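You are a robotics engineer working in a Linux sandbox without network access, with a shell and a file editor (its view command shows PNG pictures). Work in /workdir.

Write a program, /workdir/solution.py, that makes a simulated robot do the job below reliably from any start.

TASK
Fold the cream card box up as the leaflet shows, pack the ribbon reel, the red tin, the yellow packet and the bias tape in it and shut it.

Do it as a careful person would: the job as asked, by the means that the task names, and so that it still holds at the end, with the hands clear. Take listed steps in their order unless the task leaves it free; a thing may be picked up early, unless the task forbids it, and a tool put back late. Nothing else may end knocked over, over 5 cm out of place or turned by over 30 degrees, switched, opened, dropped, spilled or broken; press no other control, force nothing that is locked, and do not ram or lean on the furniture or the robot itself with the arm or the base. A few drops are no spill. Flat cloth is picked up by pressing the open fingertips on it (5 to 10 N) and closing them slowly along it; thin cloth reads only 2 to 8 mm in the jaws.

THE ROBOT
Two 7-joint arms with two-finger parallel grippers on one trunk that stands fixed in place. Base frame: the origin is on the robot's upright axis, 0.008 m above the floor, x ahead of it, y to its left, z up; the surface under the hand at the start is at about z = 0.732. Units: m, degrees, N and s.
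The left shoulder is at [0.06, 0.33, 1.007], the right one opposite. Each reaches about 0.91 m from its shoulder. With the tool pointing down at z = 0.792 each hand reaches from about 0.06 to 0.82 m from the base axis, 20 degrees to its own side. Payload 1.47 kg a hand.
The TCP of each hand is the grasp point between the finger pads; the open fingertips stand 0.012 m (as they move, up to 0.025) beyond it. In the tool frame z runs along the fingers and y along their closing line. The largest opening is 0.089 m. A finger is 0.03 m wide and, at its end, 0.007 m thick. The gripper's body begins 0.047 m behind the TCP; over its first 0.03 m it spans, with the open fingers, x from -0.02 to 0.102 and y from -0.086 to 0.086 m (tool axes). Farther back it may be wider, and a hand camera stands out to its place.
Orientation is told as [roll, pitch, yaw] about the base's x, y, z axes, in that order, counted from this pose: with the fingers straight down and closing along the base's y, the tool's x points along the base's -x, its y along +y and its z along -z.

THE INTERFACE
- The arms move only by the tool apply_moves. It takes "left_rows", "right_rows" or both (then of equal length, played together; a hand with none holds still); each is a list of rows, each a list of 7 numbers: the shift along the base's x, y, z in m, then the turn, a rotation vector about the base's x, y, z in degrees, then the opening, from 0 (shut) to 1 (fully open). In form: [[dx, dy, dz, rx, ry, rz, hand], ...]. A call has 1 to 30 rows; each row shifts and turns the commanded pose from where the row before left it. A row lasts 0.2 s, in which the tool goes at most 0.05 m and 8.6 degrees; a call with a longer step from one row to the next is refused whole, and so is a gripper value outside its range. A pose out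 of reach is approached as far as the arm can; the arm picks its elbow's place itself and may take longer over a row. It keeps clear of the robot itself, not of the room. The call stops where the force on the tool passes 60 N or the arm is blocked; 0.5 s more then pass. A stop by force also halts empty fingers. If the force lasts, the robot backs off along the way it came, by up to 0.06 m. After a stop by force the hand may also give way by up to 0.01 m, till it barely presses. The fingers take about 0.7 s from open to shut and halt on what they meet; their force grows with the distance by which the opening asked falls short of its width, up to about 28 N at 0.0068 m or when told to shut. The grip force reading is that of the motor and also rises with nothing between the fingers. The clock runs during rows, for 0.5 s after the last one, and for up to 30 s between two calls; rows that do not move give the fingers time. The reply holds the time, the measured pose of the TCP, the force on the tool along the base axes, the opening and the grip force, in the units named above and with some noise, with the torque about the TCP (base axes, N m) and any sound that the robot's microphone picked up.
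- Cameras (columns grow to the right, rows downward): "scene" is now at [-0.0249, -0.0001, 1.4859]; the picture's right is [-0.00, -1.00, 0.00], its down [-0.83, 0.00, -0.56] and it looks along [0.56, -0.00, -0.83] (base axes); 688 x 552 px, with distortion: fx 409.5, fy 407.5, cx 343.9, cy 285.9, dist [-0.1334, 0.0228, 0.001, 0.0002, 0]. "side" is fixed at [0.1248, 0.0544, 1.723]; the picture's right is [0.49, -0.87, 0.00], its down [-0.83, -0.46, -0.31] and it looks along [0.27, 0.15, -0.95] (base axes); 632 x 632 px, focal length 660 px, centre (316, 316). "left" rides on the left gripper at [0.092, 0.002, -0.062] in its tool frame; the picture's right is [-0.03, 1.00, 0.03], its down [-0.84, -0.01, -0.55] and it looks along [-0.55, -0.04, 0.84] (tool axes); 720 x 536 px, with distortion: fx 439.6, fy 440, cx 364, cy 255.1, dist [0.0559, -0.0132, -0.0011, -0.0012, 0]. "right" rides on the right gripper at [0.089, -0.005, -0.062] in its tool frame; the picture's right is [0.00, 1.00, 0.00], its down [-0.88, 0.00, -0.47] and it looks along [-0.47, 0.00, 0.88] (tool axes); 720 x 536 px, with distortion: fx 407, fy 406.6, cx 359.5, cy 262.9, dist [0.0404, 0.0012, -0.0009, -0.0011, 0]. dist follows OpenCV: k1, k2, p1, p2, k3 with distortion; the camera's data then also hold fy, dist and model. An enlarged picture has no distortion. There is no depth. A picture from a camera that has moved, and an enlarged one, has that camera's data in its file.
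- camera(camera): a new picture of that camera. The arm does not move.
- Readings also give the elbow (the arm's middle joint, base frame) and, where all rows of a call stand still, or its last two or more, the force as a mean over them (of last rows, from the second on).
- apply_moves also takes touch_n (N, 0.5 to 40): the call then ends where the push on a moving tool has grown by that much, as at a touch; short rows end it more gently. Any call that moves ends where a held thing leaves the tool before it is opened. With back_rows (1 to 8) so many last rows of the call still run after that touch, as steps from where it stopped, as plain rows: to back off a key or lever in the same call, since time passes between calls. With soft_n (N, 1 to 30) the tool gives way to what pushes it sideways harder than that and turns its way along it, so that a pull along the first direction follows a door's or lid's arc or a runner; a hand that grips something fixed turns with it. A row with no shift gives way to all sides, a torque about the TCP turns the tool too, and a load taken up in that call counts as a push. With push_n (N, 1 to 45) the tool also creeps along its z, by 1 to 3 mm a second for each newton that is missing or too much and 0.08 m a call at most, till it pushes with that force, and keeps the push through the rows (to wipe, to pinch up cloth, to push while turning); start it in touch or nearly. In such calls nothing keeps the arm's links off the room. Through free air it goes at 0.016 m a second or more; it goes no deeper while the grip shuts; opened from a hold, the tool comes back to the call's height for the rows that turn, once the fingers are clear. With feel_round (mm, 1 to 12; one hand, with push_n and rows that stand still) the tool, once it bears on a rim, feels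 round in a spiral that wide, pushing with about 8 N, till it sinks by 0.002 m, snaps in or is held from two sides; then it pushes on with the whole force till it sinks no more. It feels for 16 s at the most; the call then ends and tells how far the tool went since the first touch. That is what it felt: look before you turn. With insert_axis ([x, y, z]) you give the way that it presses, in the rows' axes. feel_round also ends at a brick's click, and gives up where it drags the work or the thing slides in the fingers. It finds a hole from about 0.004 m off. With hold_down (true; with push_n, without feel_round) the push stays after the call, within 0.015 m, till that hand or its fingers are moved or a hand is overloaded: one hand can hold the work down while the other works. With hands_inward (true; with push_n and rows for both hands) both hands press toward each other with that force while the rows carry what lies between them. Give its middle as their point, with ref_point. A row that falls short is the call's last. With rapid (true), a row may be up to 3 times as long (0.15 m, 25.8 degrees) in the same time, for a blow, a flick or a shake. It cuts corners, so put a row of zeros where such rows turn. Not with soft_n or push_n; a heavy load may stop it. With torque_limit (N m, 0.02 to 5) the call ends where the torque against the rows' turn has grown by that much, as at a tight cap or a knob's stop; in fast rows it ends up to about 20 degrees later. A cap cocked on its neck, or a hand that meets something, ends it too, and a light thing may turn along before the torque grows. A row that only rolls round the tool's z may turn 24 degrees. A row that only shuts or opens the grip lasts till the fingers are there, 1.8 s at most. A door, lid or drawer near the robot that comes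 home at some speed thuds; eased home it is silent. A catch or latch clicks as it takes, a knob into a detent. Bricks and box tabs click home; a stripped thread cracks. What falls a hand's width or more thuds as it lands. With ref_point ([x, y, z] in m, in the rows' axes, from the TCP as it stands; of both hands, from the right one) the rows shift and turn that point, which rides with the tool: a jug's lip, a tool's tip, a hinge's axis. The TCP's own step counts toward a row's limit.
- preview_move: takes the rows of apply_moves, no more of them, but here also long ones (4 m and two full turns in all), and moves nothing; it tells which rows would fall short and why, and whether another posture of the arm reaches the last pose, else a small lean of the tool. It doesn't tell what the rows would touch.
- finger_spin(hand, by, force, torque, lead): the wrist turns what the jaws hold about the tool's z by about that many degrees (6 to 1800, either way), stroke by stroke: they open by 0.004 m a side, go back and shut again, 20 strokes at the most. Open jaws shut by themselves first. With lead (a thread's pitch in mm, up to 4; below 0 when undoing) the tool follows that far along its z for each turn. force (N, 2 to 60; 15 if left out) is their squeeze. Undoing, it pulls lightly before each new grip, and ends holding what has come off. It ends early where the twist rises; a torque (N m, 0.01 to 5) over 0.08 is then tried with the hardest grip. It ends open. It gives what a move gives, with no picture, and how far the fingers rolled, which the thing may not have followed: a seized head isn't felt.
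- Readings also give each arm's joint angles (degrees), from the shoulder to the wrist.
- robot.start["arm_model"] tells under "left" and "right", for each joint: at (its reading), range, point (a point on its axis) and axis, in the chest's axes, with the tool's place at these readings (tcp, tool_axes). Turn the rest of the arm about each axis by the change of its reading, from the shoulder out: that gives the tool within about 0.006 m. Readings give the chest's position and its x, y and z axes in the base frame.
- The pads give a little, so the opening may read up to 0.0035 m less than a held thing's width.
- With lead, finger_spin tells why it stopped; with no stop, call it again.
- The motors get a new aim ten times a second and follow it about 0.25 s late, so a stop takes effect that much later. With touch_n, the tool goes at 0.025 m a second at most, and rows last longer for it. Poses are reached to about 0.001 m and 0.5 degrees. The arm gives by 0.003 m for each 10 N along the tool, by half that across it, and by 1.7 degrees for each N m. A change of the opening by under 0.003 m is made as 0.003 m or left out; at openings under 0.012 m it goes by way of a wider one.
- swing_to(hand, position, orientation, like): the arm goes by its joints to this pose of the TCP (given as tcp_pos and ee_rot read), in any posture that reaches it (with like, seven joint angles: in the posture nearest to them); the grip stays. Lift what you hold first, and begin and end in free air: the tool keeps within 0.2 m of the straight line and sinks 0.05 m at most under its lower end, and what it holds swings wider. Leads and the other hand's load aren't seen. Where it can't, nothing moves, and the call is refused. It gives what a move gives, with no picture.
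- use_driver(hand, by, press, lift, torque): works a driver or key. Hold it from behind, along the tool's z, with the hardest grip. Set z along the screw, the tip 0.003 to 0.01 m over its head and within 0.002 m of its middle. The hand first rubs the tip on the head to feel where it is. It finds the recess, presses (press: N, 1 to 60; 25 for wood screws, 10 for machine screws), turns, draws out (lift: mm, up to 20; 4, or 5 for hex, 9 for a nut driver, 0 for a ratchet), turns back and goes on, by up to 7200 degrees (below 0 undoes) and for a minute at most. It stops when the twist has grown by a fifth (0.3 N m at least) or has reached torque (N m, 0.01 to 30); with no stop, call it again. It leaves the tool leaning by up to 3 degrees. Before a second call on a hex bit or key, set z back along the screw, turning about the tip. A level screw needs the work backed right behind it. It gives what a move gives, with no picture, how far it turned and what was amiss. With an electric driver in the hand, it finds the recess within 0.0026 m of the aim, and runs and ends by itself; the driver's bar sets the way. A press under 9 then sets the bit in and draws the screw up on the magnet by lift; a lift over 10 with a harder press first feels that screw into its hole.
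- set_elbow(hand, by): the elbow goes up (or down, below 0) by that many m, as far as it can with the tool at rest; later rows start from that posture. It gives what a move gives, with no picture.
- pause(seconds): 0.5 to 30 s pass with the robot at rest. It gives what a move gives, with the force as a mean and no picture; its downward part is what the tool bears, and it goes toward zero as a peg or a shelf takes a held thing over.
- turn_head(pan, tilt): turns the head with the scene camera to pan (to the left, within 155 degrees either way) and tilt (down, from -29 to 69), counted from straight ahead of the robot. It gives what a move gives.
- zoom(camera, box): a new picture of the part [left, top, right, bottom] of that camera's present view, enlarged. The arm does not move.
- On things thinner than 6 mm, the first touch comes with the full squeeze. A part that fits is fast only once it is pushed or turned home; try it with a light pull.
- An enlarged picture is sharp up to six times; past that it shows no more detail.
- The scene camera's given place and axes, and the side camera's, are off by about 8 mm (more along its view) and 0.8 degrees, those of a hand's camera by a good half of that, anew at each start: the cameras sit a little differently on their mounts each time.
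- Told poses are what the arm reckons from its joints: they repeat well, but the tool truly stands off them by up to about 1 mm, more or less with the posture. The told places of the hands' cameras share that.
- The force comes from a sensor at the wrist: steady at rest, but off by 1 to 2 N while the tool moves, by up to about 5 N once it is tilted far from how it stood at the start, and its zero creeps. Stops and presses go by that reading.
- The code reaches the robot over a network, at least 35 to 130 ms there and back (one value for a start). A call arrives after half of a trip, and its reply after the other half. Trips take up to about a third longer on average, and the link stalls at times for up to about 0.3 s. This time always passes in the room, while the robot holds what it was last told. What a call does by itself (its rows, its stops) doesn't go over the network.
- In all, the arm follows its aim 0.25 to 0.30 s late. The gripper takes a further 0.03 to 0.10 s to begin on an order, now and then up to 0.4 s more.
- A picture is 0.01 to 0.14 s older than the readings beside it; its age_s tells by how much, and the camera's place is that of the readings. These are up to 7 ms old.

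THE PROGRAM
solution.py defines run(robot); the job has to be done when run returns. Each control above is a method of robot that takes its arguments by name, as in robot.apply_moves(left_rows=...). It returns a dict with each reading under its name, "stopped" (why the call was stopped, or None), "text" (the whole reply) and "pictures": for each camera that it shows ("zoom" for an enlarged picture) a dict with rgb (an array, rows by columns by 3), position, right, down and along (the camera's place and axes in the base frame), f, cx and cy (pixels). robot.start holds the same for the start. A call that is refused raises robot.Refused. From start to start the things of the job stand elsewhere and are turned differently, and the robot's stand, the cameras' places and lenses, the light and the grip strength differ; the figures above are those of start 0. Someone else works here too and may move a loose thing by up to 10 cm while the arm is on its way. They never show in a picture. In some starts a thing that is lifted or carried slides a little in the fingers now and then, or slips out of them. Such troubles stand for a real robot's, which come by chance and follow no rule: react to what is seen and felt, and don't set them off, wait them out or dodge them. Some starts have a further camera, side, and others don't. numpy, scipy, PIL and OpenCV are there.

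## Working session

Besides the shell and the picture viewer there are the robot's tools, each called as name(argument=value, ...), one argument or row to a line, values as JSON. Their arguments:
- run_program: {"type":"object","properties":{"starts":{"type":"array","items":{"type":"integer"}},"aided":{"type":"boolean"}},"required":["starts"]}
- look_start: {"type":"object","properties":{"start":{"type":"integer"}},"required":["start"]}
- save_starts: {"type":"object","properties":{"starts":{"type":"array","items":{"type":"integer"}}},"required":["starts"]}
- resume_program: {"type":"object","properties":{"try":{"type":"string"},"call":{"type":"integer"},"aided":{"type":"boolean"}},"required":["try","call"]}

Start 0 reads:
time_s: 0.0
left_tcp_pos: [0.4448, 0.2899, 1.0155]
left_ee_rot: [0.0, 0.0, 0.0]
left_force: [0.0, 0.0, 0.0]
left_torque: [0.0, 0.0, 0.0]
left_width: 0.0889
left_grasp_force: 0.2
left_joint angles: [73.5, -34.4, -54.3, 125.2, -28.0, 78.1, -149.2]
left_elbow: [0.0611, 0.4768, 1.266]
right_tcp_pos: [0.4498, -0.1078, 1.0086]
right_ee_rot: [0.1, 0.1, -0.1]
right_force: [0.0, 0.0, 0.0]
right_torque: [0.0, 0.0, 0.0]
right_width: 0.0889
right_grasp_force: 0.2
right_joint angles: [27.9, -5.3, 1.7, 115.9, 0.3, 69.5, -150.5]
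right_elbow: [0.081, -0.3171, 1.304]
chest position: [-0.0001, 0.0, 1.007]
chest axes: [[1.0, -0.0004, 0.0], [0.0004, 1.0, 0.0], [0.0, 0.0, 1.0]]
head pan, tilt: [-0.1, 55.8]
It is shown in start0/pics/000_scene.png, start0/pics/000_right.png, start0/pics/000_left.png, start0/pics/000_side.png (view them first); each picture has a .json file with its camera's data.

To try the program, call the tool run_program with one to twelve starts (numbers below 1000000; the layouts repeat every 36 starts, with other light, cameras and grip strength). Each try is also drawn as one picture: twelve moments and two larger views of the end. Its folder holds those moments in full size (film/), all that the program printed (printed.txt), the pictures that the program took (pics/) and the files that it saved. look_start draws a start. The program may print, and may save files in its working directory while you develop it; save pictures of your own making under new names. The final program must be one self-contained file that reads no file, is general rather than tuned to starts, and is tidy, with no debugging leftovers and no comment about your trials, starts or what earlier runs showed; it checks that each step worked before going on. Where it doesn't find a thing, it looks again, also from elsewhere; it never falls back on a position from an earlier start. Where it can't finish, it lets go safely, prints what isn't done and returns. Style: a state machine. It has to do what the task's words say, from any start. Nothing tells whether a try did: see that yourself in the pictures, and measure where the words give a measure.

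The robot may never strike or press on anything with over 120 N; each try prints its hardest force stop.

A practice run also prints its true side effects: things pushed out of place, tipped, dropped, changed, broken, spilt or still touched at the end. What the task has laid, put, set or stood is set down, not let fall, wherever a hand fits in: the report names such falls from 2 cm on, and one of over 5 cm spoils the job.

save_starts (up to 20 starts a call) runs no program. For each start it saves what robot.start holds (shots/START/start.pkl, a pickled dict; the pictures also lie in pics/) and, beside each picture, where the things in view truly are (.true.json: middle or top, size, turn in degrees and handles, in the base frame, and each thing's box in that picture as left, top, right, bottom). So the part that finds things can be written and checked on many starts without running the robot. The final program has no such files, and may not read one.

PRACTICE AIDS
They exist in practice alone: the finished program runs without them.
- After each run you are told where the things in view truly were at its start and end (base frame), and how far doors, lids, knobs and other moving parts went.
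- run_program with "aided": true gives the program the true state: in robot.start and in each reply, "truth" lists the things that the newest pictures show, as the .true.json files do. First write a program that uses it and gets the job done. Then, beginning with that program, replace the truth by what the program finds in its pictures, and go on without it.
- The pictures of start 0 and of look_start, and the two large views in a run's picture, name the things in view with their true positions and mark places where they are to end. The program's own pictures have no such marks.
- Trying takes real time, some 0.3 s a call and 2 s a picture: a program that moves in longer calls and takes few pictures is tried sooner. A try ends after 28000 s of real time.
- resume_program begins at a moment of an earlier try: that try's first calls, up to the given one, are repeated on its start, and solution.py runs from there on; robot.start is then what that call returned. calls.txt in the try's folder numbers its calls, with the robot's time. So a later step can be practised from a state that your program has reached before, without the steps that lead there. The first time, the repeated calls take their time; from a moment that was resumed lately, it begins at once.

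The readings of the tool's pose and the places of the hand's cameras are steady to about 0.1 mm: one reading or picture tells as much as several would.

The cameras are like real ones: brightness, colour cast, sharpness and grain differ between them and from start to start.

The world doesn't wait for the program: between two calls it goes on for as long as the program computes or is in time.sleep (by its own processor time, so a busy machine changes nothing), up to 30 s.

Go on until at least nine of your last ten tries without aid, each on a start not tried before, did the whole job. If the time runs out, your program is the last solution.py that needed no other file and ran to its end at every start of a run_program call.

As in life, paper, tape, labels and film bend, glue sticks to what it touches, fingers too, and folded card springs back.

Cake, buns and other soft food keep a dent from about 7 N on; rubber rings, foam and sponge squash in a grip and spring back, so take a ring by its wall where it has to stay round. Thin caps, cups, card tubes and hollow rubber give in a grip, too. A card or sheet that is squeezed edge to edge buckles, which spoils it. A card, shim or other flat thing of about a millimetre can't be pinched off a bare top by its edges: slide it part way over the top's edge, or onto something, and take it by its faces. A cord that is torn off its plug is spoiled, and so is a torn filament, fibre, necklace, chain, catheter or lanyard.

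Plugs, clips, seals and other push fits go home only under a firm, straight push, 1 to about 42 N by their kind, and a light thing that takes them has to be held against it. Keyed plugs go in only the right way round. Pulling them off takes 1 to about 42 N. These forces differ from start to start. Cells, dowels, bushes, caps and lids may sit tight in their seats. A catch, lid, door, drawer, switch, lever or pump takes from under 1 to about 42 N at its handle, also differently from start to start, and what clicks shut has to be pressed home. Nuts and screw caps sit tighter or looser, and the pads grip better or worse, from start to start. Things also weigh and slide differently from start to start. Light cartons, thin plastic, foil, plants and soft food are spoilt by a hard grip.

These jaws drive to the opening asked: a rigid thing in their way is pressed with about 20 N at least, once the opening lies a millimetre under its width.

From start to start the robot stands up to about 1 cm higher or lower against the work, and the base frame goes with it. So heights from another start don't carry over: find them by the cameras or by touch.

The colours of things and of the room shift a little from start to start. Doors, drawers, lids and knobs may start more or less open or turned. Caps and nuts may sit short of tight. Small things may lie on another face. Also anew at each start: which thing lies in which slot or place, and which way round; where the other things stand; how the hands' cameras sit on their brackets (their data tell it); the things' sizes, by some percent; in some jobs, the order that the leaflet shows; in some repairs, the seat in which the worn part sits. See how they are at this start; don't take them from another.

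```bash
cd /workdir; ls -laR . | head -50; cat start0/pics/*.json; nproc; free -g; python3 -V
```

```text
.:
total 16
drwxr-xr-x  4 agent agent 4096 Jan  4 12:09 .
drwxr-xr-x 22 root  root  4096 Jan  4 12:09 ..
drwxr-xr-x  2 agent agent 4096 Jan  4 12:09 pics
drwxr-xr-x  3 agent agent 4096 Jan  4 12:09 start0

./pics:
total 8
drwxr-xr-x 2 agent agent 4096 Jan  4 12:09 .
drwxr-xr-x 4 agent agent 4096 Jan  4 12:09 ..

./start0:
total 12
drwxr-xr-x 3 agent agent 4096 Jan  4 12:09 .
drwxr-xr-x 4 agent agent 4096 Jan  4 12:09 ..
drwxr-xr-x 2 agent agent 4096 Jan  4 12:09 pics

./start0/pics:
total 2044
drwxr-xr-x 2 agent agent   4096 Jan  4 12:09 .
drwxr-xr-x 3 agent agent   4096 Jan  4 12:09 ..
-rw-r--r-- 1 agent agent    276 Jan  1  1970 000_left.json
-rw-r--r-- 1 agent agent 568823 Jan  1  1970 000_left.png
-rw-r--r-- 1 agent agent    276 Jan  1  1970 000_right.json
-rw-r--r-- 1 agent agent 409109 Jan  1  1970 000_right.png
-rw-r--r-- 1 agent agent    273 Jan  1  1970 000_scene.json
-rw-r--r-- 1 agent agent 522980 Jan  1  1970 000_scene.png
-rw-r--r-- 1 agent agent    197 Jan  1  1970 000_side.json
-rw-r--r-- 1 agent agent 564560 Jan  1  1970 000_side.png
{"position": [0.3526, 0.2916, 1.078], "right": [0.031, 0.9991, -0.028], "down": [0.836, -0.0106, 0.5486], "along": [0.5479, -0.0404, -0.8357], "f": 439.6, "cx": 364.0, "cy": 255.1, "fy": 440.0, "dist": [0.0559, -0.0132, -0.0011, -0.0012, 0], "model": "radial", "age_s": 0.038}{"position": [0.3619, -0.1129, 1.0705], "right": [0.0048, 1.0, 0.0005], "down": [0.8805, -0.0044, 0.4741], "along": [0.4741, -0.0018, -0.8805], "f": 407.0, "cx": 359.5, "cy": 262.9, "fy": 406.6, "dist": [0.0404, 0.0012, -0.0009, -0.0011, 0], "model": "radial", "age_s": 0.046}{"position": [-0.0249, -0.0001, 1.4859], "right": [-0.0015, -1.0, 0.0], "down":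 [-0.827, 0.0013, -0.5621], "along": [0.5621, -0.0009, -0.827], "f": 409.5, "cx": 343.9, "cy": 285.9, "fy": 407.5, "dist": [-0.1334, 0.0228, 0.001, 0.0002, 0], "model": "radial", "age_s": 0.035}{"position": [0.1248, 0.0544, 1.723], "right": [0.4852, -0.8744, 0.0], "down": [-0.8321, -0.4617, -0.3073], "along": [0.2687, 0.1491, -0.9516], "f": 660.1, "cx": 316.0, "cy": 316.0, "age_s": 0.085}2
               total        used        free      shared  buff/cache   available
Mem:               3           0           3           0           0           3
Swap:              0           0           0
Python 3.13.15
```

View /workdir/start0/pics/000_scene.png

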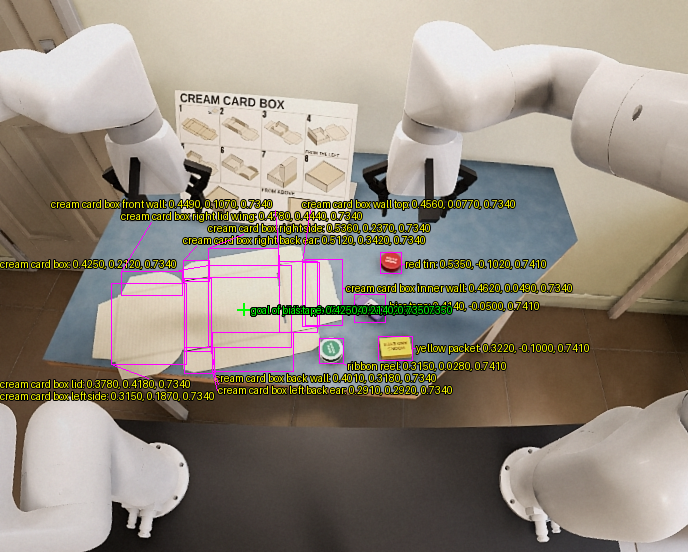

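View /workdir/start0/pics/000_right.png

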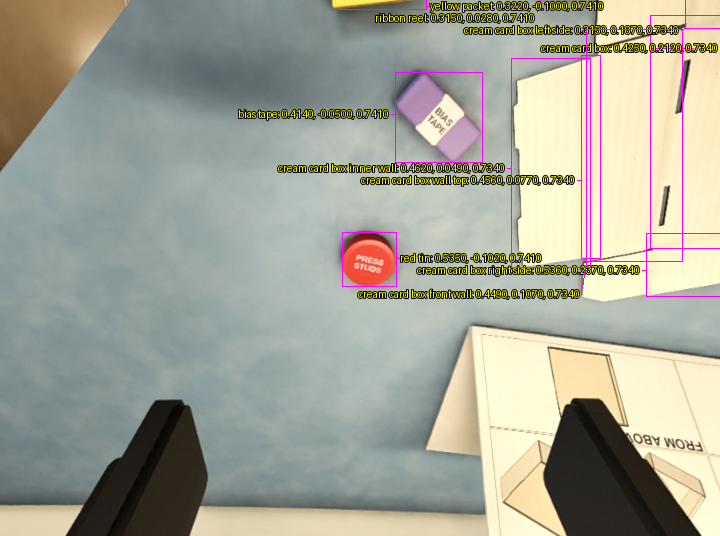

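View /workdir/start0/pics/000_left.png

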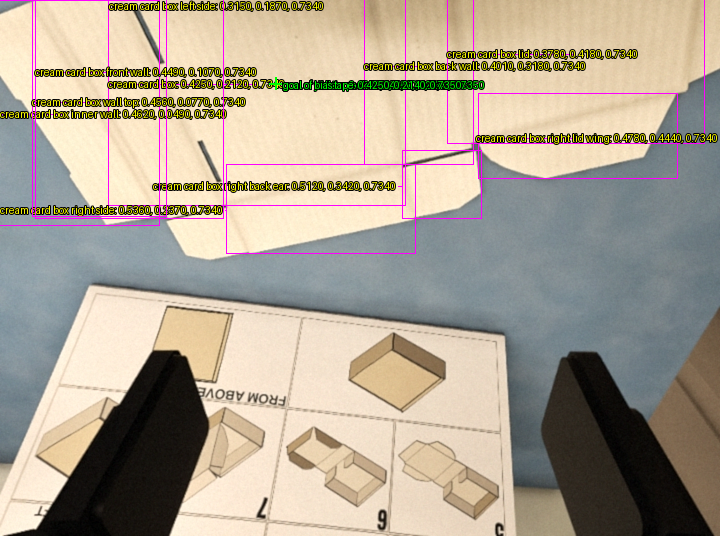

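View /workdir/start0/pics/000_side.png

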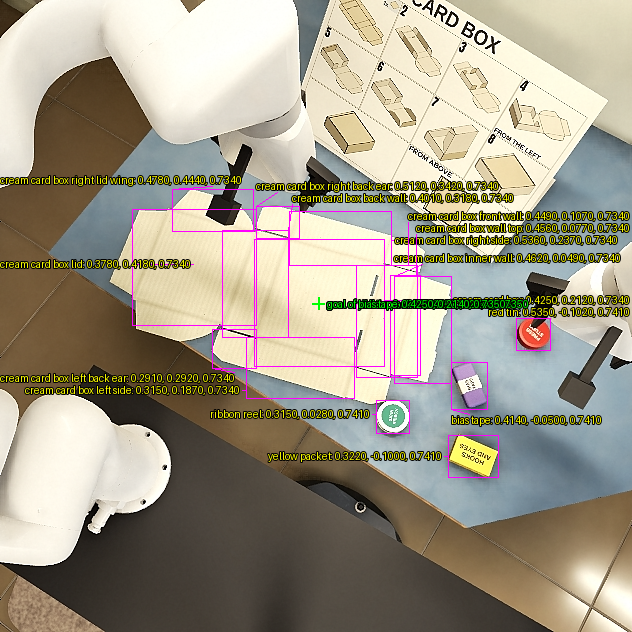

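save_starts(
  starts=[0,1,2,3,4,5,6,7,8,9,10,11,12,13,14,15,16,17,18,19],
)

```text
shots/0: start.pkl, pics/000_scene.true.json, pics/000_right.true.json, pics/000_left.true.json, pics/000_side.true.json
shots/1: start.pkl, pics/000_scene.true.json, pics/000_right.true.json, pics/000_left.true.json, pics/000_side.true.json
shots/2: start.pkl, pics/000_scene.true.json, pics/000_right.true.json, pics/000_left.true.json, pics/000_side.true.json
shots/3: start.pkl, pics/000_scene.true.json, pics/000_right.true.json, pics/000_left.true.json, pics/000_side.true.json
shots/4: start.pkl, pics/000_scene.true.json, pics/000_right.true.json, pics/000_left.true.json, pics/000_side.true.json
shots/5: start.pkl, pics/000_scene.true.json, pics/000_right.true.json, pics/000_left.true.json, pics/000_side.true.json
shots/6: start.pkl, pics/000_scene.true.json, pics/000_right.true.json, pics/000_left.true.json, pics/000_side.true.json
shots/7: start.pkl, pics/000_scene.true.json, pics/000_right.true.json, pics/000_left.true.json, pics/000_side.true.json
shots/8: start.pkl, pics/000_scene.true.json, pics/000_right.true.json, pics/000_left.true.json, pics/000_side.true.json
shots/9: start.pkl, pics/000_scene.true.json, pics/000_right.true.json, pics/000_left.true.json, pics/000_side.true.json
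shots/10: start.pkl, pics/000_scene.true.json, pics/000_right.true.json, pics/000_left.true.json, pics/000_side.true.json
shots/11: start.pkl, pics/000_scene.true.json, pics/000_right.true.json, pics/000_left.true.json, pics/000_side.true.json
shots/12: start.pkl, pics/000_scene.true.json, pics/000_right.true.json, pics/000_left.true.json, pics/000_side.true.json
shots/13: start.pkl, pics/000_scene.true.json, pics/000_right.true.json, pics/000_left.true.json, pics/000_side.true.json
shots/14: start.pkl, pics/000_scene.true.json, pics/000_right.true.json, pics/000_left.true.json, pics/000_side.true.json
shots/15: start.pkl, pics/000_scene.true.json, pics/000_right.true.json, pics/000_left.true.json, pics/000_side.true.json
shots/16: start.pkl, pics/000_scene.true.json, pics/000_right.true.json, pics/000_left.true.json, pics/000_side.true.json
shots/17: start.pkl, pics/000_scene.true.json, pics/000_right.true.json, pics/000_left.true.json, pics/000_side.true.json
shots/18: start.pkl, pics/000_scene.true.json, pics/000_right.true.json, pics/000_left.true.json, pics/000_side.true.json
shots/19: start.pkl, pics/000_scene.true.json, pics/000_right.true.json, pics/000_left.true.json, pics/000_side.true.json
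```

save_starts(
  starts=[20,21,22,23,24,25,26,27,28,29,30,31,32,33,34,35,36,37,38,39],
)

```text
shots/20: start.pkl, pics/000_scene.true.json, pics/000_right.true.json, pics/000_left.true.json, pics/000_side.true.json
shots/21: start.pkl, pics/000_scene.true.json, pics/000_right.true.json, pics/000_left.true.json, pics/000_side.true.json
shots/22: start.pkl, pics/000_scene.true.json, pics/000_right.true.json, pics/000_left.true.json, pics/000_side.true.json
shots/23: start.pkl, pics/000_scene.true.json, pics/000_right.true.json, pics/000_left.true.json, pics/000_side.true.json
shots/24: start.pkl, pics/000_scene.true.json, pics/000_right.true.json, pics/000_left.true.json, pics/000_side.true.json
shots/25: start.pkl, pics/000_scene.true.json, pics/000_right.true.json, pics/000_left.true.json, pics/000_side.true.json
shots/26: start.pkl, pics/000_scene.true.json, pics/000_right.true.json, pics/000_left.true.json, pics/000_side.true.json
shots/27: start.pkl, pics/000_scene.true.json, pics/000_right.true.json, pics/000_left.true.json, pics/000_side.true.json
shots/28: start.pkl, pics/000_scene.true.json, pics/000_right.true.json, pics/000_left.true.json, pics/000_side.true.json
shots/29: start.pkl, pics/000_scene.true.json, pics/000_right.true.json, pics/000_left.true.json, pics/000_side.true.json
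shots/30: start.pkl, pics/000_scene.true.json, pics/000_right.true.json, pics/000_left.true.json, pics/000_side.true.json
shots/31: start.pkl, pics/000_scene.true.json, pics/000_right.true.json, pics/000_left.true.json, pics/000_side.true.json
shots/32: start.pkl, pics/000_scene.true.json, pics/000_right.true.json, pics/000_left.true.json, pics/000_side.true.json
shots/33: start.pkl, pics/000_scene.true.json, pics/000_right.true.json, pics/000_left.true.json, pics/000_side.true.json
shots/34: start.pkl, pics/000_scene.true.json, pics/000_right.true.json, pics/000_left.true.json, pics/000_side.true.json
shots/35: start.pkl, pics/000_scene.true.json, pics/000_right.true.json, pics/000_left.true.json, pics/000_side.true.json
shots/36: start.pkl, pics/000_scene.true.json, pics/000_right.true.json, pics/000_left.true.json, pics/000_side.true.json
shots/37: start.pkl, pics/000_scene.true.json, pics/000_right.true.json, pics/000_left.true.json, pics/000_side.true.json
shots/38: start.pkl, pics/000_scene.true.json, pics/000_right.true.json, pics/000_left.true.json, pics/000_side.true.json
shots/39: start.pkl, pics/000_scene.true.json, pics/000_right.true.json, pics/000_left.true.json, pics/000_side.true.json
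```

```bash
cd /workdir; ls shots/0 shots/0/pics; cat shots/0/pics/000_scene.true.json; python3 -c "
import pickle
d=pickle.load(open('shots/0/start.pkl','rb'))
for k,v in d.items():
    if k!='pictures': print(k,':',v)
for k,v in d['pictures'].items(): print(k,{a:(b if a!='rgb' else b.shape) for a,b in v.items()})
"; pip list 2>/dev/null
```

```text
shots/0:
pics
start.pkl

shots/0/pics:
000_left.json
000_left.png
000_left.true.json
000_right.json
000_right.png
000_right.true.json
000_scene.json
000_scene.png
000_scene.true.json
000_side.json
000_side.png
000_side.true.json
{"time_s": 0.0, "things": [{"name": "cream card box", "centre": [0.425, 0.212, 0.734], "size": [0.173, 0.163, 0.003], "yaw": 13.0, "tilt": 0, "foot_top_z": [0.732, 0.735], "box": [208, 265, 291, 347]}, {"name": "ribbon reel", "centre": [0.315, 0.028, 0.741], "size": [0.046, 0.046, 0.018], "yaw": 18.0, "tilt": 0, "foot_top_z": [0.732, 0.751], "box": [319, 338, 343, 363]}, {"name": "cream card box inside", "top": [0.425, 0.214, 0.735], "size": [0.146, 0.126], "yaw": 13.0}, {"name": "red tin", "centre": [0.535, -0.102, 0.741], "size": [0.048, 0.048, 0.017], "yaw": 76.0, "tilt": 0, "foot_top_z": [0.732, 0.749], "box": [380, 252, 401, 273]}, {"name": "yellow packet", "centre": [0.322, -0.1, 0.741], "size": [0.061, 0.039, 0.018], "yaw": 95.0, "tilt": 0, "foot_top_z": [0.732, 0.75], "box": [378, 336, 412, 360]}, {"name": "bias tape", "centre": [0.414, -0.05, 0.741], "size": [0.065, 0.032, 0.017], "yaw": 48.0, "tilt": 0, "foot_top_z": [0.732, 0.749], "box": [354, 294, 385, 322]}, {"name": "cream card box back wall", "centre": [0.401, 0.318, 0.734], "moves": "turns", "axis": [0.98, 0.22, 0.0], "pivot": [0.407, 0.292, 0.734], "now": -0.0, "shut_open": [90.0, 0.0], "box": [184, 278, 211, 351]}, {"name": "cream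 card box right back ear", "centre": [0.512, 0.342, 0.734], "handles": [[0.502, 0.363, 0.734]], "moves": "turns", "axis": [0.98, 0.22, 0.0], "pivot": [0.519, 0.314, 0.734], "now": 0.0, "shut_open": [90.0, 0.0], "box": [183, 260, 209, 281]}, {"name": "cream card box right side", "centre": [0.536, 0.237, 0.734], "moves": "turns", "axis": [0.22, -0.98, 0.0], "pivot": [0.51, 0.231, 0.734], "now": -0.0, "shut_open": [90.0, 0.0], "box": [208, 248, 278, 277]}, {"name": "cream card box inner wall", "centre": [0.462, 0.049, 0.734], "handles": [[0.466, 0.031, 0.734]], "moves": "turns", "axis": [-0.98, -0.22, 0.0], "pivot": [0.456, 0.074, 0.734], "now": -0.0, "shut_open": [90.0, 0.0], "box": [305, 259, 342, 325]}, {"name": "cream card box lid", "centre": [0.378, 0.418, 0.734], "moves": "turns", "axis": [0.98, 0.22, 0.0], "pivot": [0.395, 0.343, 0.734], "now": 0.0, "shut_open": [90.0, 0.0], "box": [111, 283, 186, 364]}, {"name": "cream card box left back ear", "centre": [0.291, 0.292, 0.734], "handles": [[0.296, 0.317, 0.734]], "moves": "turns", "axis": [0.98, 0.22, 0.0], "pivot": [0.297, 0.263, 0.734], "now": 0.0, "shut_open": [90.0, 0.0], "box": [184, 347, 214, 373]}, {"name": "cream card box right lid wing", "centre": [0.478, 0.444, 0.734], "handles": [[0.491, 0.46, 0.734]], "moves": "turns", "axis": [0.22, -0.98, 0.0], "pivot": [0.458, 0.436, 0.734], "now": 0.0, "shut_open": [90.0, 0.0], "box": [121, 271, 182, 295]}, {"name": "cream card box left side", "centre": [0.315, 0.187, 0.734], "moves": "turns", "axis": [-0.22, 0.98, 0.0], "pivot": [0.341, 0.193, 0.734], "now": -0.0, "shut_open": [90.0, 0.0], "box": [212, 332, 293, 371]}, {"name": "cream card box wall top", "centre": [0.456, 0.077, 0.734], "moves": "turns", "axis": [-0.98, -0.22, 0.0], "pivot": [0.455, 0.081, 0.734], "now":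 -0.0, "shut_open": [90.0, 0.0], "box": [302, 262, 319, 326]}, {"name": "cream card box front wall", "centre": [0.449, 0.107, 0.734], "moves": "turns", "axis": [-0.98, -0.22, 0.0], "pivot": [0.443, 0.133, 0.734], "now": -0.0, "shut_open": [90.0, 0.0], "box": [279, 261, 317, 332]}]}stopped : None
text : time_s: 0.0
left_tcp_pos: [0.4448, 0.2899, 1.0155]
left_ee_rot: [0.0, 0.0, 0.0]
left_force: [0.0, 0.0, 0.0]
left_torque: [0.0, 0.0, 0.0]
left_width: 0.0889
left_grasp_force: 0.2
left_joint angles: [73.5, -34.4, -54.3, 125.2, -28.0, 78.1, -149.2]
left_elbow: [0.0611, 0.4768, 1.266]
right_tcp_pos: [0.4498, -0.1078, 1.0086]
right_ee_rot: [0.1, 0.1, -0.1]
right_force: [0.0, 0.0, 0.0]
right_torque: [0.0, 0.0, 0.0]
right_width: 0.0889
right_grasp_force: 0.2
right_joint angles: [27.9, -5.3, 1.7, 115.9, 0.3, 69.5, -150.5]
right_elbow: [0.081, -0.3171, 1.304]
chest position: [-0.0001, 0.0, 1.007]
chest axes: [[1.0, -0.0004, 0.0], [0.0004, 1.0, 0.0], [0.0, 0.0, 1.0]]
head pan, tilt: [-0.1, 55.8]
time_s : 0.0
left_tcp_pos : [0.4448, 0.2899, 1.0155]
left_ee_rot : [0.0, 0.0, 0.0]
left_force : [0.0, 0.0, 0.0]
left_torque : [0.0, 0.0, 0.0]
left_width : 0.0889
left_grasp_force : 0.2
left_joint angles : [73.5, -34.4, -54.3, 125.2, -28.0, 78.1, -149.2]
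left_elbow : [0.0611, 0.4768, 1.266]
right_tcp_pos : [0.4498, -0.1078, 1.0086]
right_ee_rot : [0.1, 0.1, -0.1]
right_force : [0.0, 0.0, 0.0]
right_torque : [0.0, 0.0, 0.0]
right_width : 0.0889
right_grasp_force : 0.2
right_joint angles : [27.9, -5.3, 1.7, 115.9, 0.3, 69.5, -150.5]
right_elbow : [0.081, -0.3171, 1.304]
chest position : [-0.0001, 0.0, 1.007]
chest axes : [[1.0, -0.0004, 0.0], [0.0004, 1.0, 0.0], [0.0, 0.0, 1.0]]
head pan, tilt : [-0.1, 55.8]
arm_model : {'left': {'at': [73.5, -34.42, -54.3, 125.2, -27.97, 78.13, -149.19], 'range': [[-175.0, 175.0], [-116.0, 118.0], [-175.0, 175.0], [-3.0, 181.0], [-175.0, 175.0], [-95.0, 178.0], [-175.0, 175.0]], 'point': [[0.06, 0.33, 0.0], [0.06, 0.33, 0.0], [0.013, 0.4888, 0.2417], [0.061, 0.4767, 0.259], [0.3796, 0.329, 0.2554], [0.3796, 0.329, 0.2554], [0.4449, 0.2901, 0.1584]], 'axis': [[0.0, 0.0, -1.0], [0.9588, 0.284, 0.0], [0.1605, -0.5419, -0.825], [0.3693, 0.8081, -0.459], [-0.8405, 0.5012, 0.2061], [0.5121, 0.8589, -0.0001], [0.0003, -0.0001, 1.0]], 'slides': [False, False, False, False, False, False, False], 'tcp': [0.4448, 0.2901, 0.0086], 'tool_axes': [[-1.0, -0.0001, 0.0003], [-0.0001, 1.0, 0.0001], [-0.0003, 0.0001, -1.0]]}, 'right': {'at': [27.89, -5.28, 1.69, 115.91, 0.31, 69.46, -150.5], 'range': [[-175.0, 175.0], [-116.0, 118.0], [-175.0, 175.0], [-3.0, 181.0], [-175.0, 175.0], [-95.0, 178.0], [-175.0, 175.0]], 'point': [[0.06, -0.33, 0.0], [0.06, -0.33, 0.0], [0.0361, -0.3426, 0.2918], [0.0816, -0.3168, 0.2966], [0.3842, -0.1453, 0.2485], [0.3842, -0.1453, 0.2485], [0.4501, -0.1078, 0.1513]], 'axis': [[0.0, 0.0, 1.0], [-0.4677, 0.8839, 0.0], [-0.0814, -0.0431, 0.9958], [-0.4935, 0.8697, -0.0027], [0.8145, 0.461, -0.3523], [-0.4918, 0.8707, 0.0024], [-0.0025, 0.0013, -1.0]], 'slides': [False, False, False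, False, False, False, False], 'tcp': [0.4498, -0.1076, 0.0015], 'tool_axes': [[-1.0, 0.0007, 0.0025], [0.0007, 1.0, 0.0013], [-0.0025, 0.0013, -1.0]]}}
scene {'position': array([-2.4900e-02, -1.0000e-04,  1.4859e+00]), 'right': array([-0.0015, -1.    ,  0.    ]), 'down': array([-0.827 ,  0.0013, -0.5621]), 'along': array([ 0.5621, -0.0009, -0.827 ]), 'f': 409.5, 'cx': 343.9, 'cy': 285.9, 'fy': 407.5, 'dist': array([-0.1334,  0.0228,  0.001 ,  0.0002,  0.    ]), 'model': 'radial', 'age_s': 0.035, 'rgb': (552, 688, 3)}
right {'position': array([ 0.3619, -0.1129,  1.0705]), 'right': array([4.8e-03, 1.0e+00, 5.0e-04]), 'down': array([ 0.8805, -0.0044,  0.4741]), 'along': array([ 0.4741, -0.0018, -0.8805]), 'f': 407.0, 'cx': 359.5, 'cy': 262.9, 'fy': 406.6, 'dist': array([ 0.0404,  0.0012, -0.0009, -0.0011,  0.    ]), 'model': 'radial', 'age_s': 0.046, 'rgb': (536, 720, 3)}
left {'position': array([0.3526, 0.2916, 1.078 ]), 'right': array([ 0.031 ,  0.9991, -0.028 ]), 'down': array([ 0.836 , -0.0106,  0.5486]), 'along': array([ 0.5479, -0.0404, -0.8357]), 'f': 439.6, 'cx': 364.0, 'cy': 255.1, 'fy': 440.0, 'dist': array([ 0.0559, -0.0132, -0.0011, -0.0012,  0.    ]), 'model': 'radial', 'age_s': 0.038, 'rgb': (536, 720, 3)}
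side {'position': array([0.1248, 0.0544, 1.723 ]), 'right': array([ 0.4852, -0.8744,  0.    ]), 'down': array([-0.8321, -0.4617, -0.3073]), 'along': array([ 0.2687,  0.1491, -0.9516]), 'f': 660.1, 'cx': 316.0, 'cy': 316.0, 'age_s': 0.085, 'rgb': (632, 632, 3)}
```

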